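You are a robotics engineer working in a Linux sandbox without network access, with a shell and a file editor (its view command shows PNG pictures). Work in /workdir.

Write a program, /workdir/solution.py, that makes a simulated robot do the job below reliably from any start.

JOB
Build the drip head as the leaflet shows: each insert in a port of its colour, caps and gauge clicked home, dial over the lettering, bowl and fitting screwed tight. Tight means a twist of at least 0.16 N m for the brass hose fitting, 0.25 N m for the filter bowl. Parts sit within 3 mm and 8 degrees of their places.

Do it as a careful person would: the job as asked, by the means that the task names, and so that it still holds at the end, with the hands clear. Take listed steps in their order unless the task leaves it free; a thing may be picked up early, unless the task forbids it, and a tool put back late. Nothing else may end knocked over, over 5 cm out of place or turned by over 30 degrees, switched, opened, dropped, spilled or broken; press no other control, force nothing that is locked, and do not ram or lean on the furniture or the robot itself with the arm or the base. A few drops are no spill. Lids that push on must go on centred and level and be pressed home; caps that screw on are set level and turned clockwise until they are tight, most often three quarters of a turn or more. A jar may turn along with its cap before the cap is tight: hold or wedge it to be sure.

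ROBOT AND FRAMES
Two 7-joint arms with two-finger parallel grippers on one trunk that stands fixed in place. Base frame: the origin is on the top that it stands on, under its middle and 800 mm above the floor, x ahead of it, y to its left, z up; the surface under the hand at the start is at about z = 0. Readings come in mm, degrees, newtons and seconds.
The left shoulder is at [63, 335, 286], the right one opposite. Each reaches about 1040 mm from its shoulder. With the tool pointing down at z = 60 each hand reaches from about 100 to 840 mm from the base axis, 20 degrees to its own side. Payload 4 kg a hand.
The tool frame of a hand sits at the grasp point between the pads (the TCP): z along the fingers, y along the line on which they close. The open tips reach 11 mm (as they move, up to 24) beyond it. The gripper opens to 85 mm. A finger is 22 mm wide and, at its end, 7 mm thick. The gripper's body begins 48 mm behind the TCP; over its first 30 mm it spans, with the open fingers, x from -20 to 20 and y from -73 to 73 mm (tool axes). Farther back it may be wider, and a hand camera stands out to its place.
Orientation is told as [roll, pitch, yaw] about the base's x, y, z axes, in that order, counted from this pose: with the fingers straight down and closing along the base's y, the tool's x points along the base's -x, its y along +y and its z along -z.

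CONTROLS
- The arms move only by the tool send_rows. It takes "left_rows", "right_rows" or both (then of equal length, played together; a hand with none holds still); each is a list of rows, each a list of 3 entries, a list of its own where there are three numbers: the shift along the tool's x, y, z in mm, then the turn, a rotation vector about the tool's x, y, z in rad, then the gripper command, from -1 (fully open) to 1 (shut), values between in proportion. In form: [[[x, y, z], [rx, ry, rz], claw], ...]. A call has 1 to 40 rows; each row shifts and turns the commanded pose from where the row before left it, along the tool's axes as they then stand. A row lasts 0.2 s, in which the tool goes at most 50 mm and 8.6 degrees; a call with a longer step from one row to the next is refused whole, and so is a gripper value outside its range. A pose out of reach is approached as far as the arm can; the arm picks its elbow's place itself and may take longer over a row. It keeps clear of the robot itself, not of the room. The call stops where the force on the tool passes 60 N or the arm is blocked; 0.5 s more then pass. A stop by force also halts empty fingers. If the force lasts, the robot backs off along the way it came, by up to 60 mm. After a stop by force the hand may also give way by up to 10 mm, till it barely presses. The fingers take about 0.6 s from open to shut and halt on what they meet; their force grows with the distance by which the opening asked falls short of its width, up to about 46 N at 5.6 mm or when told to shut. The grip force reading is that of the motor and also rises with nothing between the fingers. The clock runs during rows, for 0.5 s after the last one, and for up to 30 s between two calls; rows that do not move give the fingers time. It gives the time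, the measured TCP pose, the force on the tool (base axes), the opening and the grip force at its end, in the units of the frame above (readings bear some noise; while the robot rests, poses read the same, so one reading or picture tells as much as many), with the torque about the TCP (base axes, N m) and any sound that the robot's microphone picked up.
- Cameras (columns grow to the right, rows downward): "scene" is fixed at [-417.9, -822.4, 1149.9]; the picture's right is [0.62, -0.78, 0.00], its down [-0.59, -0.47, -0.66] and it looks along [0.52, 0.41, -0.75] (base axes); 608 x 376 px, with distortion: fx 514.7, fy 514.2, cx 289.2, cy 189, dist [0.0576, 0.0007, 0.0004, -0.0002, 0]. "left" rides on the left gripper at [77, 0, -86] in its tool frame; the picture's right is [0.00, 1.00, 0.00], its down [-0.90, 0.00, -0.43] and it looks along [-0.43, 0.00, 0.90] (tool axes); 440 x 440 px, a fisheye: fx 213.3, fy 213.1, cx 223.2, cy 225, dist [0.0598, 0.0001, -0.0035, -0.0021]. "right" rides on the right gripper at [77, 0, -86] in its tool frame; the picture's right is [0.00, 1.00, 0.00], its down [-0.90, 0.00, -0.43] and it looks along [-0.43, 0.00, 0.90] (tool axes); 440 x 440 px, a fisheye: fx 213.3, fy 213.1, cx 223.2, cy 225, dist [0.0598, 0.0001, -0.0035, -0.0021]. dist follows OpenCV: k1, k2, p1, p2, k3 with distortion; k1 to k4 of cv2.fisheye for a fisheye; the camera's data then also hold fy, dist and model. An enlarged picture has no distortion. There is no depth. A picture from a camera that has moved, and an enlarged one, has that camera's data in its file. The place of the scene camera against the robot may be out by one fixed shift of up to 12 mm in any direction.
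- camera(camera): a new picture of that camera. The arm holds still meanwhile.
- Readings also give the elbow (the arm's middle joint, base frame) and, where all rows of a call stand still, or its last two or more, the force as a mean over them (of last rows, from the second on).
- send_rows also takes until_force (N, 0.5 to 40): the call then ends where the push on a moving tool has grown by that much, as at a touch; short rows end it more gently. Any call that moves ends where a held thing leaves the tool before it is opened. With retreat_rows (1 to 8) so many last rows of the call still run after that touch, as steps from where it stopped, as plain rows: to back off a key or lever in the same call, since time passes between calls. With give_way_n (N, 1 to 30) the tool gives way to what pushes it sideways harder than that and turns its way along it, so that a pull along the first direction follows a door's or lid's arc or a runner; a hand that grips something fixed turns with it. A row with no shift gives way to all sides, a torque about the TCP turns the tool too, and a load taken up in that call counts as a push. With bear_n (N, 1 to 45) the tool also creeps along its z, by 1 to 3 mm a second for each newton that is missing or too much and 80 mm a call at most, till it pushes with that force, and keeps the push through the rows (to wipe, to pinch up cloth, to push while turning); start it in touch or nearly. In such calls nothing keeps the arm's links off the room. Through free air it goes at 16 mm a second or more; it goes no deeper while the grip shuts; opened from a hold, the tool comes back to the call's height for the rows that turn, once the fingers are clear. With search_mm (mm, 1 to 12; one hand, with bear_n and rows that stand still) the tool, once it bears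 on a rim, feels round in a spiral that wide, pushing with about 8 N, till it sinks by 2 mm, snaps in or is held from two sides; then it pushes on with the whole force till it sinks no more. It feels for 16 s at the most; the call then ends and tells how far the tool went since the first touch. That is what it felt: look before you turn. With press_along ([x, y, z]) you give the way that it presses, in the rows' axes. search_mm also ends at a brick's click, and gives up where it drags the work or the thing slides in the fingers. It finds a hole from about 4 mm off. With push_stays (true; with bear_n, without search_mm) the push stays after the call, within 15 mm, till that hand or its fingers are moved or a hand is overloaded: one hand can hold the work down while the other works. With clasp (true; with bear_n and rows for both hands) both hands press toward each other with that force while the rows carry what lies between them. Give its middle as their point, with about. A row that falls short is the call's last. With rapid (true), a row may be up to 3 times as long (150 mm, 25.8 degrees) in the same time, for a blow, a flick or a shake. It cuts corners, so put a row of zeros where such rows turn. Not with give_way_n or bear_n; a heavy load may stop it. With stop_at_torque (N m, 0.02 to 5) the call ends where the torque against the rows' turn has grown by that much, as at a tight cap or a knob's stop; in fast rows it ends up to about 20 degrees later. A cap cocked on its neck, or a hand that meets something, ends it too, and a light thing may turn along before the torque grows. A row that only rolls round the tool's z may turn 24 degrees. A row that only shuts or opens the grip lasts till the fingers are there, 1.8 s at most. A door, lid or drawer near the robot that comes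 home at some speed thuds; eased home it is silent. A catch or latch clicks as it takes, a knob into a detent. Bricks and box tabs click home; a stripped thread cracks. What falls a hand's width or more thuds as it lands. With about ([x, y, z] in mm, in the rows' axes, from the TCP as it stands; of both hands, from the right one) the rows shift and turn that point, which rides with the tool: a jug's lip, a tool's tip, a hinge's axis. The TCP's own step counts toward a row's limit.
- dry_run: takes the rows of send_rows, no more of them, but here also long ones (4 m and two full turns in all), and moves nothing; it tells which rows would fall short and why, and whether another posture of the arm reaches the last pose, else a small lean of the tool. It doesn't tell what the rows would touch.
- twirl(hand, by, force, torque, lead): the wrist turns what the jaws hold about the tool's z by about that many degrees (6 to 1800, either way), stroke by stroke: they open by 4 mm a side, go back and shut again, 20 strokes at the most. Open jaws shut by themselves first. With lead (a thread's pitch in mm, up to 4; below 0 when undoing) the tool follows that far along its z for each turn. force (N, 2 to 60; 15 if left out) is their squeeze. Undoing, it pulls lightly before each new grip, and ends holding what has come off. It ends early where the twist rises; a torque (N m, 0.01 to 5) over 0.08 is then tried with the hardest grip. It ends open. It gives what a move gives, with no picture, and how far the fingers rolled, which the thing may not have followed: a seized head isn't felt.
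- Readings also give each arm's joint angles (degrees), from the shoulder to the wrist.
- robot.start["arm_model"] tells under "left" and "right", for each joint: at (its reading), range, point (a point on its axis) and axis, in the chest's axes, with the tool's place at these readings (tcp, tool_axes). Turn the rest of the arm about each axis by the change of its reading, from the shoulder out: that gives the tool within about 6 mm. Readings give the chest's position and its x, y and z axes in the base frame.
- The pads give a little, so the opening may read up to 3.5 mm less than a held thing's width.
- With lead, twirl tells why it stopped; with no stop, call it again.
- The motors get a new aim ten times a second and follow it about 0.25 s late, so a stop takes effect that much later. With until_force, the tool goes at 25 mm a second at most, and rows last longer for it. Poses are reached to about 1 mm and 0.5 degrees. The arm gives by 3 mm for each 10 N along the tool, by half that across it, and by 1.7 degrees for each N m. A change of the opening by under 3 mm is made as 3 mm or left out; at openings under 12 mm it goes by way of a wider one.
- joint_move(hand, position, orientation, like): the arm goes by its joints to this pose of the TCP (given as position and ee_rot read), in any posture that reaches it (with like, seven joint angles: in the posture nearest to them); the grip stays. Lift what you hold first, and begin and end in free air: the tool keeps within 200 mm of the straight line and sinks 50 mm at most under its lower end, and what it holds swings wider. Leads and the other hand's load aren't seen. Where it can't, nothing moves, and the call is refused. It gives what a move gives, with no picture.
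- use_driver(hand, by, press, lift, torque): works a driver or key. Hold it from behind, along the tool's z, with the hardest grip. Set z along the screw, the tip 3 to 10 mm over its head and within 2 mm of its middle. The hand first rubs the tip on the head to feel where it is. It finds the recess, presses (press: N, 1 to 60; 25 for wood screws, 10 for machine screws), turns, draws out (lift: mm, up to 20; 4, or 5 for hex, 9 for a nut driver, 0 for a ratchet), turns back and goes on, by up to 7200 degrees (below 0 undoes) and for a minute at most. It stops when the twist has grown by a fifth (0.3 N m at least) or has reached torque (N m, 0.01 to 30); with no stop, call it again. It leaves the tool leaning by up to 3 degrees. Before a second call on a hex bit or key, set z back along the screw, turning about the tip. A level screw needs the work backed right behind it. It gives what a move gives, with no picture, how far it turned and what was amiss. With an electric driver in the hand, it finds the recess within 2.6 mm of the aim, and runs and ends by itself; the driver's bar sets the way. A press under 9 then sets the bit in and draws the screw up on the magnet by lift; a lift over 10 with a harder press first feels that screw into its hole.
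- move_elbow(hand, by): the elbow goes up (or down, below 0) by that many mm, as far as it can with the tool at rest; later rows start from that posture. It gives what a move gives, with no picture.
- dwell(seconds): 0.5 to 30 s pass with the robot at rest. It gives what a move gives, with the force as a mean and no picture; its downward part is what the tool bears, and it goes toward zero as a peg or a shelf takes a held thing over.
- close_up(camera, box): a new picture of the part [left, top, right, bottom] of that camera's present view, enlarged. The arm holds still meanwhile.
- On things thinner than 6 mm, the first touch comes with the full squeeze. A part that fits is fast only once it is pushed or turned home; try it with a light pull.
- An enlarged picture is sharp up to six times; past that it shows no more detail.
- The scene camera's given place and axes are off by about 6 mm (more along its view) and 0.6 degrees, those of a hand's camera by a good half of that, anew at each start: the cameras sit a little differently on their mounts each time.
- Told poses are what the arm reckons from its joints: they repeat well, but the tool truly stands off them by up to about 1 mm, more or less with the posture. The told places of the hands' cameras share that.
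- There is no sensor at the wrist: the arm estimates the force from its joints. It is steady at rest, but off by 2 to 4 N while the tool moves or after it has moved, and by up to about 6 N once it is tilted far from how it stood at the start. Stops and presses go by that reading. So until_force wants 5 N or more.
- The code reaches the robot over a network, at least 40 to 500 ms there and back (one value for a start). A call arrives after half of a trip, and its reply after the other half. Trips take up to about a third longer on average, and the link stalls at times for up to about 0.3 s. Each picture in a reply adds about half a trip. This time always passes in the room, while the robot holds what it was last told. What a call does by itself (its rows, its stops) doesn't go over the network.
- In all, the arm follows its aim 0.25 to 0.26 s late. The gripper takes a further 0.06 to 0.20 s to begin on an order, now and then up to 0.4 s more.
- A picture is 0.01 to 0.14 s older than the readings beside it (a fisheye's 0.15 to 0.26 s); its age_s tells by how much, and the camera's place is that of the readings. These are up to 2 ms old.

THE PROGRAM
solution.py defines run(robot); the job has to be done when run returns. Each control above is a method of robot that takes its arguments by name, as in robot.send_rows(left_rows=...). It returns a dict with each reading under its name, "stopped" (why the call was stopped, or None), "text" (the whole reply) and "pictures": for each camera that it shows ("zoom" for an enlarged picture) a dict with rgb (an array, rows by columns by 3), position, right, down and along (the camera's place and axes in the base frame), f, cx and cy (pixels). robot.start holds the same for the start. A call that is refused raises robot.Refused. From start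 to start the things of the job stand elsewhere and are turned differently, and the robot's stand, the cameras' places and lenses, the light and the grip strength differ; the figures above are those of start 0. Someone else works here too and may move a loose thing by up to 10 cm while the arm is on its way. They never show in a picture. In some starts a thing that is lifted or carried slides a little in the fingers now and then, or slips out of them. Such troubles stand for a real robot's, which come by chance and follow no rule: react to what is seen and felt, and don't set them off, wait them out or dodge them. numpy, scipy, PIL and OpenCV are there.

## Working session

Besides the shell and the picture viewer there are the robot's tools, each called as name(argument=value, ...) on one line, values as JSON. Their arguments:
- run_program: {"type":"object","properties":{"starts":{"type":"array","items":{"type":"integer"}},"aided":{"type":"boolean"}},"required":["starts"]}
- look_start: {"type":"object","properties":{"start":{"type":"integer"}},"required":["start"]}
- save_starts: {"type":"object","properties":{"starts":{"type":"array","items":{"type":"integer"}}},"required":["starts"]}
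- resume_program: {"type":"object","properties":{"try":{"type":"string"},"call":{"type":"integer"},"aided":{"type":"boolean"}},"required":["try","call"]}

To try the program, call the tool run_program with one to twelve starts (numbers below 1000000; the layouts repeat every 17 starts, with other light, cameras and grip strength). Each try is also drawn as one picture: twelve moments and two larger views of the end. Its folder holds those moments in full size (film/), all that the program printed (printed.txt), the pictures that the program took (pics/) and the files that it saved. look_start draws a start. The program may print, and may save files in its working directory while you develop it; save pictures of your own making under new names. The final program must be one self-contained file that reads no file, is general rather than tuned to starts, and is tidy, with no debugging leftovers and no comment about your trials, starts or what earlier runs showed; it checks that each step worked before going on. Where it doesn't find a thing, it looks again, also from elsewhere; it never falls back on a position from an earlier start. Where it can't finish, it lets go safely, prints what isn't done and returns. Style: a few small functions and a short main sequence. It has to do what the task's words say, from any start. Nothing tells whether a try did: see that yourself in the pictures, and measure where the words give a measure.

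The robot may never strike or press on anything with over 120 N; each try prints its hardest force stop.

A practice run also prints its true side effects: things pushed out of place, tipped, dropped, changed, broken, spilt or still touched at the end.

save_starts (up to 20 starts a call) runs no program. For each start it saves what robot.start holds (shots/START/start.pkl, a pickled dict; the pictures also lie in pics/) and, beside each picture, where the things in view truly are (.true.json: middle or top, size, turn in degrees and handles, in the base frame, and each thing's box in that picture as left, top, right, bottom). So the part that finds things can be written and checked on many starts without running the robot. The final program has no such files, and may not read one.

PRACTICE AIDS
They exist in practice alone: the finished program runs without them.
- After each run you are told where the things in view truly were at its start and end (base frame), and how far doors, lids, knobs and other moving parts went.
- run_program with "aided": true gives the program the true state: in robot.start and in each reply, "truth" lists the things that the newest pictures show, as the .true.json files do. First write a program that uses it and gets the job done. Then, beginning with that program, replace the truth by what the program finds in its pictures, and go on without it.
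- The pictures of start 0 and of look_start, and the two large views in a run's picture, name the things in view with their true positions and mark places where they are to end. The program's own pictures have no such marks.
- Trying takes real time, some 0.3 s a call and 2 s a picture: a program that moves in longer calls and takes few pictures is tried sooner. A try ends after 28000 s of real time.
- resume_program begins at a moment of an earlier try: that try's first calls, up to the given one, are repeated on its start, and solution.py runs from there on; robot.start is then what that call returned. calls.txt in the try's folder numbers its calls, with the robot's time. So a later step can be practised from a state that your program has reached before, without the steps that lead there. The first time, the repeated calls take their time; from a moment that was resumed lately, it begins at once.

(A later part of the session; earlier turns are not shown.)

```bash
cd /workdir && cat src/40_sight.py src/50_world.py src/55_find.py
```

```text
# ---------------------------------------------------------------- seeing

GREY, BLACK = "grey", "black"


def sample(image, pixels):
    count = pixels.size // 2
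    rows = np.resize(np.float32(pixels), (count // 256 + 1, 256, 2))
    values = cv2.remap(image, rows, None, cv2.INTER_LINEAR, borderMode=cv2.BORDER_REPLICATE)
    return values.reshape(rows.size // 2, -1)[:count].reshape(*pixels.shape[:-1], -1)


class View:
    """An enlarged picture of a hand's camera."""

    def __init__(self, picture, hand):
        self.hand, self.told = hand, camera_pose(picture)
        self.focal, self.centre = picture["f"], np.array([picture["cx"], picture["cy"]])
        self.size = np.array(picture["rgb"].shape[1::-1])
        self.rgb = picture["rgb"].astype(np.float32)
        self.soft = cv2.GaussianBlur(self.rgb, (0, 0), 1.5)
        self.light = ndimage.maximum_filter(self.soft.max(-1), int(45 * self.scale(self.target(20)))) + 1
        self.tone = np.sqrt(self.rgb + 4)
        self.fingers = placed(hand.pose, finger_solids(hand.read("opening")))
        self.fields = {}

    @property
    def camera(self):
        return self.told @ self.hand.mount

    def rays(self, vectors):
        lens = np.array([[self.focal, 0, self.centre[0]], [0, self.focal, self.centre[1]], Z])
        return vectors @ (self.camera[:3, :3] @ lens.T)

    def pixels(self, points):
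        rays = self.rays(points - self.camera[:3, 3])
        return rays[..., :2] / np.maximum(rays[..., 2:], 1)

    def shows(self, points, margin=0):
        pixels = self.pixels(points)
        return ((pixels > margin) & (pixels < self.size - 1 - margin)).all(-1)

    def target(self, height):
        """The point at that height in the middle of the picture."""
        ray = self.camera[:3, :3] @ [*((self.size / 2 - self.centre) / self.focal), 1]
        return self.camera[:3, 3] + ray * (height - self.camera[2, 3]) / ray[2]

    def scale(self, point):
        """Pixels to the millimetre at that point."""
        return self.focal / max((point - self.camera[:3, 3]) @ self.camera[:3, 2], 1)

    def field(self, blur):
        """The direction of the edges as a doubled angle; its length is 1 on a clear edge."""
        blur = max(1, round(2 * blur) / 2)
        if blur not in self.fields:
            tone = cv2.GaussianBlur(self.tone, (0, 0), blur)
            dy, dx = np.multiply(np.gradient(tone, axis=(0, 1)), blur)
            doubled = np.stack([dx * dx - dy * dy, 2 * dx * dy], -1).sum(2)
            energy = (dx * dx + dy * dy).sum(2)
            energy = np.maximum(energy, 0.35 * cv2.GaussianBlur(energy, (0, 0), 1.5 * blur))
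            self.fields[blur] = np.float32(doubled / (energy[..., None] + 0.01))
        return self.fields[blur]

    def tint(self, points, colour):
        """How like a colour the picture is at the points, from 0 to 1."""
        pixels = self.pixels(points)
        rgb = sample(self.soft, pixels)
        saturation = np.ptp(rgb, axis=-1) / (rgb.max(-1) + 12)
        if colour in (GREY, BLACK):
            dark = np.clip((0.9 - rgb.max(-1) / sample(self.light, pixels)[..., 0]) / 0.2, 0, 1)
            return np.clip((0.3 - saturation) / 0.12, 0, 1) * (dark if colour == BLACK else 1)
        hue = cv2.cvtColor(rgb.reshape(1, -1, 3), cv2.COLOR_RGB2HSV)[0, :, 0].reshape(saturation.shape)
        off = np.abs((hue - colour[0] + 180) % 360 - 180)
        return np.clip((26 - off) / 12, 0, 1) * np.clip(2 * saturation / colour[1] - 1, 0, 1)

    def trace(self, shape, T, spacing, screens=None):
        """A shape's outline in this view: points in space and their normals in the picture."""
        inverse = np.linalg.inv(T)
        points, tangents = shape.outline(carry(inverse, [self.camera[:3, 3]])[0], spacing)
        points, tangents = carry(T, points), tangents @ T[:3, :3].T
        if screens is not None:
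            seen = self.shows(points, 3) & ~hidden(points, self.camera[:3, 3], self.fingers + screens)
            points, tangents = points[seen], tangents[seen]
        along = unit(self.pixels(points + 0.1 * tangents) - self.pixels(points))
        return points, along[:, ::-1] * (1, -1)

    def agreement(self, points, normals, blur, shifts=np.zeros((1, 3))):
        """How well edges in the picture follow an outline under each of the shifts."""
        if len(points) < 10:
            return np.zeros(len(shifts))
        nx, ny = normals.T
        doubled = np.stack([nx * nx - ny * ny, 2 * nx * ny], -1)
        doubled = np.float32(doubled - doubled.mean(0)).ravel()
        u, v, w = (np.float32(self.rays(points - self.camera[:3, 3])).T[:, None]
                   + np.float32(self.rays(shifts)).T[..., None])
        found = cv2.remap(self.field(blur * self.scale(points[0])), u / w, v / w, cv2.INTER_LINEAR)
        return found.reshape(len(shifts), -1) @ doubled / max(doubled @ doubled, 0.7 * len(points))

    def edges(self, pixels, normals, reach):
        """How far along its normal each pixel is from the likeliest edge, and how sure that is."""
        steps = np.arange(-reach - 1.5, reach + 1.6, 0.5)
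        tone = sample(cv2.GaussianBlur(self.tone, (0, 0), 1.0),
                      pixels[:, None] + steps[:, None] * normals[:, None])
        slope = np.linalg.norm(tone[:, 2:] - tone[:, :-2], axis=-1)
        before, here, after, steps = slope[:, :-2], slope[:, 1:-1], slope[:, 2:], steps[2:-2]
        peaks = here * (here >= np.maximum(before, after))
        best = np.arange(len(pixels)), (np.sqrt(peaks) * np.exp(-(steps / reach) ** 2)).argmax(1)
        bend = np.maximum(2 * here[best] - before[best] - after[best], 1e-6)
        offsets = steps[best[1]] + 0.25 * np.clip((after[best] - before[best]) / bend, -1, 1)
        return offsets, np.clip((peaks[best] - 0.05) / 0.2, 0, 1)


def nudge(frame, change):
    """A small shift and turn, told in the axes of `frame`."""
    return frame @ pose(change[:3]) @ turn(change[3:]) @ np.linalg.inv(frame)


def refine(shape, T, views, frame, spread, screens=(), reaches=(3, 2, 1.2, 0.8, 0.6)):
    """Fits a pose to the edges; `spread` is how far it may shift and turn in `frame`."""
    change, prior = np.zeros(6), 1 / np.square(spread)
    for reach in reaches:
        now = nudge(frame, change)
        slopes, gaps, weights = [np.zeros((0, 6))], [[]], [[]]
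        for view in views:
            points, normals = view.trace(shape, now @ T, 1.5, list(screens))
            if len(points) > 5:
                pixels, scale = view.pixels(points), view.scale(points[0])
                offsets, sure = view.edges(pixels, normals, max(reach * scale, 2))
                steps = np.array([nudge(frame, change + 0.01 * e) for e in np.eye(6)])
                moved = view.pixels(carry(steps @ np.linalg.inv(now), points)) - pixels
                slopes.append((moved * normals).sum(-1).T / 0.01 / scale)
                gaps.append(offsets / scale)
                weights.append(sure * min(scale / 3, 1) ** 2)
        slopes, gaps, weights = map(np.concatenate, (slopes, gaps, weights))
        step = np.zeros(6)
        for _ in range(6):
            trust = 4 * weights / (1 + ((gaps - slopes @ step) / (0.35 * reach)) ** 2)
            step = np.linalg.solve(slopes.T * trust @ slopes + np.diag(prior),
                                   slopes.T @ (trust * gaps) - prior * change)
        change += step
    return nudge(frame, change) @ T


def match(shape, T, view, screens=()):
    """How well a view bears out a pose: near 1 at best, near 0 if there is nothing."""
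    return view.agreement(*view.trace(shape, T, 1.5, list(screens)), 0.4)[0]


def sweep(shape, T, shifts, view, blur, screens=None):
    """The agreement of a view with a pose under each of many small shifts."""
    return view.agreement(*view.trace(shape, T, 2.5 * blur, screens), blur, shifts)


def patch(reach, step):
    line = np.arange(-reach, reach + step / 2, step)
    return lattice(line, line, [0])


# ---------------------------------------------------------------- the kit and the bench

HUES = {"red": 2, "green": 127, "blue": 221}


class Kind:
    """A sort of part. `middle` is the height of its body's middle; a colour is hue, saturation."""

    def __init__(self, name, count, colour, middle, *pieces):
        self.name, self.count, self.colour, self.middle = name, count, colour, middle
        self.shape = Shape(*pieces)
        self.radius = max(r for r, _ in pieces[0][1])
        self.step = 1 + self.radius / 7
        self.height = max(carry(frame, [z * Z + r * X for r, z in profile])[:, 2].max()
                          for frame, profile, _ in pieces)
        self.marks = lattice((-0.4 * self.radius, 0.4 * self.radius), (-0.4 * self.radius, 0.4 * self.radius),
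                             middle + np.array([-0.4, 0.4]) * min(middle, self.height - middle))
        frame, profile, _ = pieces[0]
        body = [z for r, z in profile if r > 0.85 * self.radius]
        self.bars = [(frame @ pose((body[0] + body[-1]) / 2 * Z), (body[-1] - body[0]) / 2, 2 * self.radius)]
        self.ends = [np.eye(4)]
        if len(pieces) == 1 and profile[0][0] == profile[-1][0]:
            self.ends.append(pose(self.height * Z) @ turn(Y, 180))
        if len(pieces) == 1:
            self.bars.append((pose(self.height / 2 * Z) @ turn(Y, 90) @ turn(Z, 90), max(profile[-1][0], 3), self.height))

    def standing(self, heading=0.0):
        return turn(Z, heading)

    def lying(self, heading):
        """On its side with its middle over the origin and its top toward the heading."""
        lift = 10 if self is GAUGE else self.radius
        return turn(Z, heading + 180) @ pose(lift * Z) @ turn(Y, -90) @ pose(-self.middle * Z)

    def rests(self):
        """The ways in which it can be at rest, as far as its outline tells them apart."""
        standing = np.arange(0, 180, 10) if self is GAUGE else [0]
        lying = np.arange(0, 360 if self in (CAP, FITTING, BOWL, GAUGE) else 180, 15)
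        groups = [[self.standing(h) for h in standing], [self.lying(h) for h in lying]]
        return groups[:1] if self is SEAL else groups


SEAL = Kind("seal", 1, (17, 0.45), 3, turned([(27, 0), (27, 6)], [(20.3, 6)]))
SEAL.marks = np.array([turn(Z, a)[:3, 0] * 23.6 + 6 * Z for a in range(0, 360, 45)])
STRAINER = Kind("strainer", 1, GREY, 14, turned([(6.8, 0), (8, 1.2), (8, 26.8), (6.8, 28)]))
SCREEN = Kind("screen", 1, GREY, 25, turned([(13.45, 0), (13.45, 50)], [(10, 0), (10, 50)]))
FITTING = Kind("fitting", 1, (43, 0.5), 16, turned(
    [(16.7, 0), (16.7, 32), (8, 32), (8, 41.8), (6.3, 44), (8, 46.7), (8, 56.3), (6.8, 58)]))
BOWL = Kind("bowl", 1, (183, 0.25), 37, turned(
    [(26.6, 0), (26.6, 66), (26, 71), (17, 73.4), (8, 74.7)], [(21.5, 0), (26, 71)]))
INSERTS = {name: Kind(f"{name} insert", 2, (hue, 0.22), 14,
                      turned([(6.1, 0), (7, 0.9), (7, 27.1), (6.1, 28)]))
           for name, hue in HUES.items()}
CAP = Kind("cap", 6, BLACK, 16.5, turned(
    [(14, 0), (14, 30.9), (12, 33), (2.4, 33), (2.4, 39.6), (3.3, 39.6), (2, 47)]))
GAUGE = Kind("gauge", 1, GREY, 49,
             turned([(22, -10), (22, 10)], frame=pose(49 * Z) @ turn(Y, -90)),
             turned([(5, 0), (5, 15), (7, 15), (7, 27)]))
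KINDS = [SEAL, STRAINER, SCREEN, FITTING, BOWL, *INSERTS.values(), CAP, GAUGE]

# The manifold's frame has its origin on the table under the gauge's socket and y toward the inlet.
DECK = 49.0
PORTS = lattice((-25, 25), (-147.5, -97.5, -47.5), [0])
SOCKET, BOSS, INLET = lattice([0], (0, 76.3, 146.3), [0])
PORT = [(10.6, DECK), (10.6, 63.2)], [(8.15, 63.2), (14.5, DECK), (18.6, DECK)]
MANIFOLD = Shape(
    *[turned(*PORT, pose(port)) for port in PORTS],
    turned([(9.9, DECK), (9.9, 65.4)], [(6.1, 65.4)], pose(SOCKET)),
    turned([(19.5, DECK), (19.5, 65.7), (18, 67.6), (8.85, 67.6), (8.85, 84.4)], (), pose(BOSS)),
    turned([(11.5, DECK), (11.5, 63.5)], [(9.3, 63.5)], pose(INLET)))

# What parts can rest on, and what stands about, in the manifold's frame.
TABLE = box((-520, -590, -100), (700, 1200, 0))
BOARD = box((-112.5, -351, 0), (107.5, 356, 13))
BLOCK = box((-48, -173, 0), (48, 173, DECK))
RAILS = box((-15, 273, 0), (15, 336, 21))
HOLDER = rod((64.5, 226, 0), (64.5, 226, 30), 15)
SPRAYER = placed(pose((-30, -421, 0)) @ turn(Z, 17), [
    rod((0, -18, 0), (0, -18, 120), 25), rod((0, 18, 0), (0, 18, 120), 25),
    box((-16, -62, 120), (16, 20, 160)), box((-16, -62, 155), (16, 42, 218))])
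LEANING = [(pose((x, 0, 0)) @ turn(Y, 27) @ frame, half) for x, (frame, half) in (
    (120, box((0, -325, -10), (150, 110, 310))),
    (104, box((0, 130, -10), (200, 400, 420))),
    (86, box((0, 352, -10), (100, 520, 220))))]
WATERING_CAN = [rod((325, -378, 30), (135, -401, 265), 22), box((300, -470, 0), (600, -300, 300)),
                rod((160, -398, 230), (300, -385, 260), 15)]
TOOLS = [rod((22, 578, 0), (22, 578, 60), 46), box((-102, 497, 0), (-68, 600, 35)), box((-130, 570, 0), (-40, 790, 45))]
SCENERY = SPRAYER + LEANING + WATERING_CAN + TOOLS


def ground(points, floors):
    """The points, put down on the highest of the floors beneath them."""
    points = np.array(points, float) * (1, 1, 0)
    for frame, half in floors:
        top = frame[2, 3] + half[2]
        over = distance(points * (1, 1, 0) + (top - 0.01) * Z, [(frame, half)]) < 0
        points[over, 2] = np.maximum(points[over, 2], top)
    return points


def scan(shape, rests, spots, views, screens, blur):
    """For each spot, the best agreement of the views with any of the rests there, and which."""
    sums, counts = np.zeros((len(rests), len(spots))), np.zeros(len(spots))
    cells = spots[:, :2] // 110 @ (1, 100)
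    for cell in np.unique(cells):
        inside = np.flatnonzero(cells == cell)
        middle = spots[inside].mean(0)
        for view in views:
            seen = inside[view.shows(spots[inside] + 25 * Z, 10)]
            seen = seen[~hidden(spots[seen] + 25 * Z, view.camera[:3, 3], screens, range(0, 300, 20))]
            if len(seen):
                counts[seen] += 1
                sums[:, seen] += [sweep(shape, pose(middle) @ rest, spots[seen] - middle, view, blur)
                                  for rest in rests]
    return sums.max(0) / (counts + 0.3), sums.argmax(0)


def peaks(spots, scores, count, apart):
    """The indices of the best spots that lie apart from one another."""
    scores, found = scores.copy(), []
    while len(found) < count and scores.max(initial=0) > 0:
        found.append(scores.argmax())
        scores[np.linalg.norm(spots[:, :2] - spots[found[-1], :2], axis=1) < apart] = 0
    return found


def find_manifold(views):
    """The pose under which all nine round features of the manifold lie on round edges."""
    xs, ys = np.arange(100, 500, 2.5), np.arange(-850, 600, 2.5)
    spots = lattice(xs, ys, [0])
    scores = scan(Shape(turned(*PORT)), [np.eye(4)], spots, views, [], 1.4)[0]
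    guesses = np.array([pose(spots[i]) @ turn(Z, heading) @ pose(-port) for port in PORTS
                        for i in peaks(spots, scores, 4, 25) for heading in range(360)])
    cells = (carry(guesses, [*PORTS, SOCKET, BOSS, INLET]) - spots[0])[..., :2] / 2.5
    means = ndimage.map_coordinates(scores.reshape(len(xs), -1), cells.T, order=1).mean(0)
    return guesses[means.argmax()] if means.max() > 0.4 else None


def shifted(shape, tries, views, shifts, screens=(), blur=0.8):
    """The best of some poses, each under all of the shifts."""
    scores = np.array([sum(sweep(shape, T, shifts, view, blur, list(screens)) for view in views)
                       for T in tries])
    which, where = np.unravel_index(scores.argmax(), scores.shape)
    return pose(shifts[where]) @ tries[which]


def fit_mount(hand, views, manifold):
    """Corrects a camera's mount so that its views agree about the manifold's pose."""
    def adopt(guess):
        hand.mount = nudge(np.eye(4), guess[:6])
        return manifold @ pose((*guess[6:8], 0)) @ turn(Z, guess[8])

    def misses(guess):
        T = adopt(guess)
        gaps = [(view.pixels(carry(T, points)) - pixels).ravel() / scale for view, points, pixels, scale in seen]
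        return np.concatenate(gaps + [guess[:6] / (5, 5, 5, 0.4, 0.4, 0.4)])

    guess = np.zeros(9)
    for reach, slack in ((12, 4), (2, 1), (0, 0.5)):
        T, seen = adopt(guess), []
        for view in views:
            frame = pose(view.target(58))
            tries = [nudge(frame, a * np.eye(6)[5]) @ T for a in (-slack / 3, 0, slack / 3)]
            fit = refine(MANIFOLD, shifted(MANIFOLD, tries, [view], patch(reach, 1)), [view], frame,
                         slack * np.array([1, 1, 1, 0.2, 0.2, 0.4]))
            if match(MANIFOLD, fit, view) > 0.35:
                points = view.trace(MANIFOLD, fit, 15, [])[0]
                seen.append((view, carry(np.linalg.inv(fit), points), view.pixels(points),
                             view.scale(frame[:3, 3])))
        if len(seen) < 4:
            raise Trouble(f"the {hand.side} camera does not make out the manifold")
        guess = optimize.least_squares(misses, guess, loss="soft_l1", f_scale=0.3).x
    return adopt(guess)


class Part:
    """A part, where it is, and how sure that is."""

    def __init__(self, kind, T, score=1.0):
        self.kind, self.pose, self.score = kind, T, score
        self.moves = 0

    @property
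    def centre(self):
        return carry(self.pose, [self.kind.middle * Z])[0]

    @property
    def stands(self):
        return self.pose[2, 2] > 0.8

    @property
    def solids(self):
        return placed(self.pose, self.kind.shape.solids)

    def corners(self, margin):
        """The corners of a box round it."""
        side = self.kind.radius + margin
        return carry(self.pose, lattice((-side, side), (-side, side), (0, self.kind.height)))

    def overlaps(self, other):
        return min(distance(carry(a.pose, a.kind.marks), b.solids).min()
                   for a, b in ((self, other), (other, self))) < 0.5


def likeness(kind, T, views, screens):
    """How well the views bear out a part at that pose, in outline and colour."""
    scores, weights = [0], [0.1]
    for view in views:
        points, normals = view.trace(kind.shape, T, 1.5, screens)
        if len(points) > 20:
            colour = view.tint(carry(T, kind.marks), kind.colour).mean()
            scores.append(view.agreement(points, normals, 0.4, patch(0.5, 0.5)).max() * min(1, 0.2 + 1.3 * colour))
            weights.append(len(points) / len(view.trace(kind.shape, T, 1.5)[0]))
    return np.average(scores, weights=weights)


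def fit_resting(kind, T, views, screens, reach):
    """A part near that pose, fitted as one that rests on something level."""
    frame, stands = pose(carry(T, [kind.middle * Z])[0]), T[2, 2] > 0.8
    turns = [0] if stands and kind is not GAUGE else range(-12, 13, 4)
    T = shifted(kind.shape, [nudge(frame, a * np.eye(6)[5]) @ T for a in turns], views, patch(reach, 1), screens)
    frame, lean = pose(carry(T, [kind.middle * Z])[0]), 0.02 if stands else 1.0
    T = refine(kind.shape, T, views, frame, (3, 3, 0.2, lean, lean, 5), screens, (2, 1.2, 0.8, 0.6))
    return Part(kind, dial_forward(T, views) if kind is GAUGE else T, likeness(kind, T, views, screens))


def fit_either_way(kind, T, views, screens, reach, margin):
    """The same, but a lying part is taken to point the other way if that fits better by the margin."""
    seen = fit_resting(kind, T, views, screens, reach)
    if seen.stands or len(kind.ends) == 2 or seen.score < 0.2:
        return seen
    other = fit_resting(kind, nudge(pose(seen.centre), 180 * np.eye(6)[5]) @ seen.pose, views, screens, reach)
    return other if other.score > seen.score + margin else seen


def tinted(kind, spots, views):
    """How far each spot shows the kind's colour, on average over the views."""
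    marks = kind.marks if kind is SEAL else lattice([0], [0], (8, 16, 24))
    sums, counts = np.zeros(len(spots)), np.full(len(spots), 0.01)
    for view in views:
        seen = view.shows(spots + 15 * Z)
        if seen.any():
            sums[seen] += view.tint(spots[seen, None] + marks, kind.colour).mean(1)
            counts[seen] += 1
    return sums / counts


def candidates(kind, rests, spots, views, screens):
    """The likeliest places of a kind of part among the spots, each fitted to the views."""
    tint = tinted(kind, spots, views) if kind.colour != GREY else np.ones(len(spots))
    spots, tint, found = spots[tint > 0.2], tint[tint > 0.2], []
    scores, which = scan(kind.shape, rests, spots, views, screens, kind.step / 2)
    for i in peaks(spots, scores * np.minimum(0.2 + tint, 1), 2 * kind.count + 3, kind.radius + 4):
        near = [view for view in views if view.shows(spots[i] + 25 * Z)]
        about = nearby(screens, np.concatenate([np.linspace(spots[i], v.camera[:3, 3], 12) for v in near]), 70)
        found.append(fit_either_way(kind, pose(spots[i]) @ rests[which[i]], near, about, 5, 0))
    return found


def fit_held(kind, T, view, screens):
    """A part near that pose, fitted as one that may have slid or tipped between the pads."""
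    tool = view.hand.pose
    shifts = lattice(np.arange(-2, 2.1), [0], np.arange(-4, 14.1)) @ tool[:3, :3].T
    tries = [nudge(tool, a * np.eye(6)[4]) @ T for a in (0, -8, 8)]
    slid = shifted(kind.shape, tries, [view], shifts, screens)
    fits = [refine(kind.shape, start, [view], tool, (0.3, 0.2, 2, 0.3, 1, 0.3), screens) for start in (T, slid)]
    scores = [likeness(kind, fit, [view], screens) for fit in fits]
    best = int(scores[1] > scores[0] + 0.08)
    return Part(kind, fits[best], scores[best])


def dial_forward(T, views):
    """The gauge's pose, turned round if its dial, bright within a dark rim, shows on the other side."""
    evidence = 0
    for view in views:
        facing = T[:3, 0] @ unit(view.camera[:3, 3] - carry(T, [49 * Z])[0])
        face = T @ pose(49 * Z) @ turn(Y, np.copysign(90, facing))
        rings = [carry(face, circle(r, 10, r / 8)[0]) for r in (13, 21.2)]
        if abs(facing) > 0.25 and view.shows(rings[1]).all():
            inner, rim = (sample(view.rgb, view.pixels(ring)).mean(-1) for ring in rings)
            evidence += facing * np.clip(np.median(inner / (rim + 1)) - 1.25, -0.25, 0.25)
    return T @ turn(Z, 180 * (evidence > 0.02))


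def port_colours(manifold, views):
    """The colour of each port; there are two of each."""
    names = 2 * list(HUES)
    tints = np.zeros((len(PORTS), len(names)))
    for view in views:
        for row, port in zip(tints, PORTS):
            ring = carry(manifold, port + circle(16.5, DECK, 5)[0])
            if view.shows(ring).all():
                row += [view.tint(ring, INSERTS[name].colour).mean() for name in names]
    return [names[k] for k in optimize.linear_sum_assignment(-tints)[1]]
```

```bash
cd /workdir && cat src/60_bench.py src/65_plan.py
```

```text
# ---------------------------------------------------------------- what the robot knows

ALL_ROUND = (135, 45, -45, -135)


class Bench:
    """The two hands and what is known about the things in front of them."""

    def __init__(self, robot):
        self.hands = [Hand(robot, "left"), Hand(robot, "right")]
        self.scenery = TRUNK + [box((100, -900, -100), (900, 900, 240)), box((450, -900, 0), (900, 900, 300))]
        self.loose, self.fitted, self.doubted = [], [], []
        self.manifold = self.origin = None
        self.part = self.move = None
        self.surveys = 0

    @property
    def floors(self):
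        if self.origin is None:
            return []
        return placed(self.origin, [TABLE, BOARD, RAILS]) + placed(self.manifold, [BLOCK])

    def obstacles(self, but=None):
        """Everything but the floors. The poses of fitted parts are told in the manifold's frame."""
        built = MANIFOLD.solids + [BLOCK] + [solid for seat in self.fitted if seat is not but for solid in seat.solids]
        return (self.scenery + ([] if self.manifold is None else placed(self.manifold, built))
                + [solid for part in self.loose if part is not but for solid in part.solids])

    def screens(self, but=None):
        """What can hide a part from a camera."""
        return [solid for solid in self.obstacles(but) if solid is not self.scenery[-1]]

    def travel(self, hand, goal, then=(), but=None):
        """Takes a hand to a pose, once the other one is out of the way."""
        other = self.hands[hand is self.hands[0]]
        if not other.bearing:
            self.park(other)
        return hand.travel(goal, self.obstacles(but) + self.floors + other.solids(), then)

    def park(self, hand):
        side = 1 if hand.side == "left" else -1
        rest = tool_pose((230, 620 * side, 340), -90 * side)
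        if np.linalg.norm(hand.aim[:3, 3] - rest[:3, 3]) > 30 and not hand.travel(rest, self.obstacles()):
            raise Trouble(f"the {hand.side} arm finds no way to its resting place")

    def photograph(self, ys, xs=(180, 380)):
        """Views of the bench from high up, from each of these places along it."""
        views = []
        for k, y in sorted(enumerate(ys), key=lambda stop: (stop[1] > 0, abs(stop[1]))):
            hand, side = (self.hands[0], 1) if y > 0 else (self.hands[1], -1)
            if self.travel(hand, tool_pose((250 + 70 * (k % 2), y - 77 * side, 330), -90 * side)):
                views += [hand.look(lattice((-120, 120), (-120, 120), [20]) + (x, y, 0)) for x in xs]
        return views

    def surround(self, spot, stations, hand=None):
        """Views of a spot; a station is a yaw, a height and the reach of the view in x and y."""
        hand = hand or min(self.hands, key=lambda each: abs(np.linalg.norm(spot - SHOULDERS[each.side]) - 520))
        out, views = unit((spot - SHOULDERS[hand.side]) * (1, 1, 0)), []
        places = [spot * (1, 1, 0) + back * out for back in sorted(range(-200, 200, 10), key=abs)]
        hand.asked = FULL_OPENING
        for yaw, height, x, y in stations:
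            yaw += np.degrees(np.arctan2(out[1], out[0])) + 180
            tools = np.array([tool_pose(place + height * Z, yaw) for place in places])
            if self.travel(hand, tools[np.argmin(np.maximum(strain(hand.side, tools), 0.3))]):
                views.append(hand.look(places[0] + lattice((-x, x), (-y, y), [40])))
        return views

    def find_manifold(self):
        for hand in self.hands:
            hand.move(raised(hand.aim, 360 - hand.aim[2, 3]))
        views = []
        for ys in ((0, -200, -400), (100, 300, 500, -100, -300, -500, -700)):
            views += self.photograph(ys)
            found = find_manifold(views)
            if found is not None:
                return self.lay_out(found)
        raise Trouble("the manifold is nowhere to be seen")

    def lay_out(self, manifold):
        self.manifold = self.origin = manifold
        self.scenery = TRUNK + placed(manifold, SCENERY + [HOLDER])

    def calibrate(self, hand):
        """Looks at the manifold from all round, near and far, to correct the camera's mount."""
        line = carry(self.manifold, lattice([0], np.arange(-60, 160, 10), [0]))
        spot = line[np.argmin(np.maximum(np.linalg.norm(line - SHOULDERS[hand.side], axis=1), 690))]
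        stations = [(yaw, 150, 45, 95) for yaw in ALL_ROUND] + [(yaw, 310, 45, 140) for yaw in (-60, 60)]
        return fit_mount(hand, self.surround(spot, stations, hand), self.manifold)

    def refit(self, views, place, screens=(), reach=5, turns=(0,)):
        """Corrects the manifold's pose by views of a place on it; tells whether they show it."""
        shape = Shape(*MANIFOLD.pieces, *[(seat.pose @ frame, profile, rings) for seat in self.fitted
                                          for frame, profile, rings in seat.kind.shape.pieces])
        frame, screens = self.manifold @ pose(place + DECK * Z), [*screens, *placed(self.manifold, shape.solids)]
        tries = [nudge(frame, a * np.eye(6)[5]) @ self.manifold for a in turns]
        step = 1 + reach / 55
        starts = [self.manifold, shifted(shape, tries, views, patch(reach, step), screens, 0.6 * step)]
        fits = [refine(shape, start, views, frame, (2, 2, 0.02, 0.01, 0.01, 0.15 * len(views)), screens,
                       (1.5 * step, 1, 0.6)) for start in starts]
        scores = [sum(match(shape, fit, view, screens) for view in views) / max(len(views), 1) for fit in fits]
        if max(scores) > 0.3:
            self.manifold = fits[np.argmax(scores)]
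        return max(scores) > 0.3

    def examine(self, place):
        """Views of a place on the manifold from all round, once the manifold's pose is made sure of."""
        for _ in range(2):
            views = self.surround(carry(self.manifold, [place])[0], [(yaw, 210, 50, 50) for yaw in ALL_ROUND])
            if self.refit(views, place):
                return views
            views = self.surround(self.manifold[:3, 3], [(yaw, 300, 110, 210) for yaw in ALL_ROUND])
            self.refit(views, SOCKET, reach=110, turns=np.arange(-30, 31, 1.5))
        raise Trouble("the manifold is not where it was")

    def missing(self, kind):
        return kind.count - sum(part.kind is kind for part in self.loose + self.fitted)

    def spots(self, kind, standing, views, middle, reach):
        """The places in the views at which a part of that kind could be at rest."""
        if kind is GAUGE and standing:
            spots = carry(self.origin @ HOLDER[0], patch(4, 2))
        else:
            spots = carry(self.origin, lattice(np.arange(-480, 260, kind.step), np.arange(-590, 700, kind.step), [0]))
        spots = spots[np.linalg.norm((spots - middle)[:, :2], axis=1) < reach]
        spots = ground(spots[sum((view.shows(spots) for view in views), np.zeros(len(spots))) > 0], self.floors)
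        return spots if kind is GAUGE and standing else spots[distance(spots + 8 * Z, self.obstacles()) > 4]

    def detect(self, views, middle, reach, least):
        """Looks in the views for the parts whose places are not known, the plainest kinds first."""
        for group in ([SEAL, BOWL, FITTING, *INSERTS.values()], [CAP, GAUGE, SCREEN], [STRAINER]):
            found, screens = [], self.screens()
            for kind in filter(self.missing, group):
                for lying, rests in enumerate(kind.rests()):
                    spots = self.spots(kind, not lying, views, middle, reach)
                    for part in candidates(kind, rests, spots, views, screens):
                        part.score *= 0.75 if lying and kind in (SCREEN, STRAINER) else 1
                        part.score *= 0.85 ** min(self.doubts(part), 2)
                        found.append(part)
            for part in sorted(found, key=lambda p: -p.score):
                if part.score > least and self.missing(part.kind) and not any(map(part.overlaps, self.loose)):
                    self.loose.append(part)

    def survey(self):
        """Finds all loose parts anew; after the first time, farther out and from other places."""
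        for hand in self.hands:
            hand.grip(FULL_OPENING)
        far, xs = (550, (-20, 180, 380)) if self.surveys else (450, (180, 380))
        ys = self.origin[1, 3] + np.arange(-far, far + 1, 100) + (0, 50, -25, 25)[self.surveys % 4]
        views = self.photograph(ys, xs)
        self.surveys += 1
        self.loose = []
        self.detect(views, self.origin[:3, 3], far + 110, 0.25)
        return views

    def search(self, place):
        """Looks round a place for the parts whose places are not known."""
        self.detect(self.surround(place, [(yaw, 280, 115, 115) for yaw in ALL_ROUND]), place, 150, 0.42)

    def choose(self, kind):
        """The loose part to go on with: one already moved, or the freest, or what hems that in."""
        if not any(part.kind is kind for part in self.loose):
            self.survey()
        parts = [part for part in self.loose if part.kind is kind]
        if not parts:
            raise Trouble(f"no loose {kind.name} is to be seen")
        part = max(parts, key=lambda part: 100 * (part.moves > 0) + 50 * part.score - 30 * self.doubts(part)
                   + min(distance(part.centre, self.obstacles(part)), 50))
        close = [other for other in self.loose if self.doubts(part) > self.doubts(other) + 1
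                 and distance(part.centre, other.solids) < kind.radius + 40]
        return (close + [part])[0]

    def doubts(self, part):
        """How often a part has given trouble in the place where it is."""
        return sum(other.kind is part.kind and other.overlaps(part) for other in self.doubted)


# ---------------------------------------------------------------- choosing how to move a part

HOVER = 70
HEADINGS = range(0, 360, 15)


class Hold:
    """The tool's pose in a part's frame, the width between the pads, and the room left on the way in."""

    def __init__(self, tool, width, room, cost):
        self.tool, self.width, self.room, self.cost = tool, width, room, cost

    def fits(self, kind):
        """Whether the tool is near enough to the part's axis to fit the part from this hold."""
        return abs(self.tool[2, 2]) > np.cos(np.radians(3 if kind in (FITTING, BOWL) else 43))


def holds(part, floors):
    """The ways to take a part: across one of its bars, as deep as the floor allows."""
    if part.kind is SEAL:
        for yaw, lean in itertools.product(HEADINGS, (0, -7, 7)):
            yield Hold(tool_pose((0, 0, 0), yaw) @ turn(Y, lean) @ pose(-tip_reach(46) * Z), 26, 19, abs(lean) / 10)
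        return
    for endwise, (frame, half, width) in enumerate(part.kind.bars):
        bar, tip = part.pose @ frame, tip_reach(width)
        line = carry(bar, np.arange(0.5 - half, half)[:, None] * Z)
        tips = lattice((-11, 11), np.outer((-1, 1), (width / 2, width / 2 + 14)).ravel(), [tip])
        offsets = lattice((0, -3, 3, -6, 6) if endwise else [0], [0], np.linspace(-half, half, 7))
        for heading, lean in itertools.product((0, 180) if endwise else HEADINGS, range(0, 360, 10)):
            centred = turn(Z, heading) @ turn(Y, lean) @ DOWN @ pose((10 - tip) * Z)
            if upright(bar @ centred):
                for tool in off_floor(bar @ np.array([pose(offset) for offset in offsets]) @ centred, tips, floors):
                    cost = looseness(carry(np.linalg.inv(tool), line) - tip * Z) + endwise
                    yield from (Hold(np.linalg.inv(part.pose) @ tool, width, room, cost) for room in (7, 3.5)
                                if cost < np.inf and width + 2 * room < FULL_OPENING)


def off_floor(tools, tips, floors):
    """The tool poses, lifted along their pads till the finger tips clear the floor."""
    corners = carry(tools, tips)
    depths = ground(corners.reshape(-1, 3), floors).reshape(corners.shape) - corners
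    up = Z - tools[0, :3, 1] * tools[0, 2, 1]
    return [pose(up / up[2] * max(0, depth + 1.5)) @ tool for tool, depth in zip(tools, depths[..., 2].max(1))]


def looseness(line):
    """How poor a hold is whose line of touch has these points, a millimetre apart, told from the tips."""
    x, _, depth = -line.T
    length = np.sum((abs(x) < 10.5) & (depth > 0.5))
    if length < 5 or depth[abs(x) < 20].max() > 38:
        return np.inf
    return max(0, 2 - length / 10, 5 - length / 2) + abs(x.mean()) / 20


def upright(tools):
    return (tools[..., 2, 2] < -0.45) & (abs(tools[..., 2, 1]) < 0.4)


def effort(hand, tools):
    """For each tool pose, how awkward it is for an arm; infinite where it is out of the question."""
    load = np.max([strain(hand.side, T) for T in (tools, tools @ pose(-HOVER * Z), raised(tools, 60))], axis=0)
    cost = 2 * load ** 2 + 2 * (1 + tools[:, 2, 2]) + 2 * abs(tools[:, 2, 1])
    return np.where((load < 1) & upright(tools), cost, np.inf)


def risk(tools, width, room, obstacles, floors, own=()):
    """For each tool pose, how near the hand comes to things as it opens or shuts there and leaves."""
    opening = width + 2 * room
    fingers = np.vstack([finger_points(width), finger_points(opening), finger_points(opening) - 35 * Z])
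    body = np.vstack([body_points(opening), body_points(opening)[::2] - HOVER * Z])
    near = np.minimum(clearance(tools, fingers, obstacles), clearance(tools, finger_points(opening), own))
    far = np.minimum(clearance(tools, body, obstacles + floors), clearance(raised(tools, 50), body[::2], obstacles))
    return np.where((near > 1) & (far > 3), 4 * np.exp(-near.clip(0) / 3) + 3 * np.exp(-far.clip(0) / 10), np.inf)


def placings(bench, hand, part, hold, goals, extras=0):
    """What it costs to let go of a part at each of the goals; only the easier ones are weighed."""
    tools = goals @ hold.tool
    costs = effort(hand, tools) + extras
    easy = np.argsort(costs)[:min(np.isfinite(costs).sum(), 60)]
    risks = np.full(len(goals), np.inf)
    if len(easy):
        risks[easy] = risk(tools[easy], hold.width, hold.room, bench.obstacles(part), bench.floors)
    return costs + risks


def free_spots(bench, part, seat):
    """A few level places with room round them, from which the seat is easy to reach."""
    floors, size = bench.floors, max(part.kind.radius, part.kind.height / 2)
    spots = ground(carry(bench.origin, lattice(np.arange(-170, 100, 10), np.arange(-450, 450, 15), [0])), floors)
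    level = np.all([ground(spots + p, floors)[:, 2] == spots[:, 2] for p in circle(size + 4, 0, size / 2)[0]], axis=0)
    spots = spots[level & (spots[:, 2] < 20)]
    room = distance(spots + 15 * Z, bench.obstacles(part) + placed(bench.origin, [RAILS])) - size
    tools = np.array([tool_pose(spot + 40 * Z, 180) for spot in [*spots, seat]])
    loads = [strain(hand.side, tools) for hand in bench.hands]
    load = np.min([np.maximum(each[:-1], each[-1]) for each in loads], axis=0)
    way = np.linalg.norm(spots - part.centre, axis=1) + np.linalg.norm(spots - seat, axis=1)
    return spots[peaks(spots, (room > 22) * (400 + np.minimum(room, 50) - 50 * load.clip(0, 2) - way / 8), 6, 70)]


def prospects(bench, part, rest, goals, seats):
    """For each pose in which a part can be laid down, what it then costs to bring it upright."""
    ways, costs = {}, np.full(len(goals), np.inf)
    for hold in sorted(holds(Part(part.kind, rest), [TABLE]), key=lambda hold: hold.cost):
        if upright(hold.tool) and abs((rest @ hold.tool)[2, 1]) < 0.1 and (part.kind is not GAUGE or hold.fits(GAUGE)):
            ways.setdefault(tuple(hold.tool[:3, :3].round(1).ravel()), hold)
    for hand, hold in itertools.product(bench.hands, ways.values()):
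        then = placings(bench, hand, part, hold, seats).min() if part.kind is GAUGE else 0
        costs = np.minimum(costs, placings(bench, hand, part, hold, goals, then))
    return costs


def destinations(bench, part, seat):
    """Where a part may go next, with what that costs later: its seat, onto its foot, onto its side."""
    kind, place = part.kind, bench.manifold @ seat.at(seat.release)
    turns = np.array([turn(Z, heading) @ end for heading in HEADINGS for end in kind.ends])
    seats = place @ (turns[:1] if kind is GAUGE else turns)
    if kind is seat.kind:
        yield "seat", seats, 0
    spots = [pose(spot) for spot in free_spots(bench, part, place[:3, 3])]

    def detour(goals):
        return sum(np.linalg.norm(goals[:, :3, 3] - end, axis=1) for end in (part.centre, place[:3, 3])) / 400

    if spots and kind is not GAUGE:
        goals = np.concatenate([spot @ turns for spot in spots])
        yield "stand", goals, 5 + 4 * part.moves + detour(goals)
    for roll in () if not spots else (0, 180) if kind is GAUGE else () if part.stands else (0,):
        rest = kind.lying(0) @ turn(Z, roll)
        goals = np.array([spot @ turn(Z, heading) @ rest for spot in spots for heading in HEADINGS])
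        later = np.minimum(prospects(bench, part, rest, goals, seats), 15)
        yield "lay", goals, 9 + 5 * part.moves + detour(goals) + later


class Move:
    """One hand's way to take a part, and the poses in which it can let go of it, the best first."""

    def __init__(self, hand, hold, purpose, goals, costs):
        self.hand, self.hold, self.purpose, self.cost = hand, hold, purpose, costs.min()
        self.goals = goals[np.argsort(costs)[:np.isfinite(costs).sum()]]


def pickings(bench, part):
    """The hands and holds with which a part can be taken, the cheapest first."""
    options, found = list(holds(part, bench.floors)), []
    for width, room in {(hold.width, hold.room) for hold in options}:
        alike = [hold for hold in options if (hold.width, hold.room) == (width, room)]
        tools = part.pose @ np.array([hold.tool for hold in alike])
        costs = risk(tools, width, room, bench.obstacles(part), bench.floors, part.solids) + [hold.cost for hold in alike]
        for hand in bench.hands:
            totals = costs + effort(hand, tools) + 0.3 * (np.linalg.norm(hand.aim[:3, 3] - part.centre) > 400)
            for T in hand.failures:
                alike_in = np.linalg.norm(tools - T, axis=1) < (0.6, 0.6, 0.4, 40)
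                totals += alike_in[:, 3] + 2 * alike_in.all(1)
            found += [(total, hand, hold) for total, hold in zip(totals, alike) if total < np.inf]
    return sorted(found, key=lambda option: option[0])


def plan(bench, part, seat):
    """The moves that bring a part nearer to its seat, the best first."""
    picks, moves = pickings(bench, part), []
    marks = [(0, 0, 0), (0, 0, 30), (30 * (part.kind is GAUGE), 0, 0)]
    for purpose, goals, extras in destinations(bench, part, seat):
        known = {}
        for cost, hand, hold in picks:
            if len(moves) > 20 and cost + np.min(extras) > min(move.cost for move in moves):
                break
            if purpose != "seat" or hold.fits(part.kind):
                key = hand, *np.round(carry(np.linalg.inv(hold.tool), marks).ravel() / 2)
                if key not in known:
                    known[key] = placings(bench, hand, part, hold, goals, extras)
                if known[key].min() < np.inf:
                    moves.append(Move(hand, hold, purpose, goals, cost + known[key]))
        if len(moves) > 20 and min(move.cost for move in moves) < np.min(extras) + 5:
            break
    return sorted(moves, key=lambda move: move.cost)
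```

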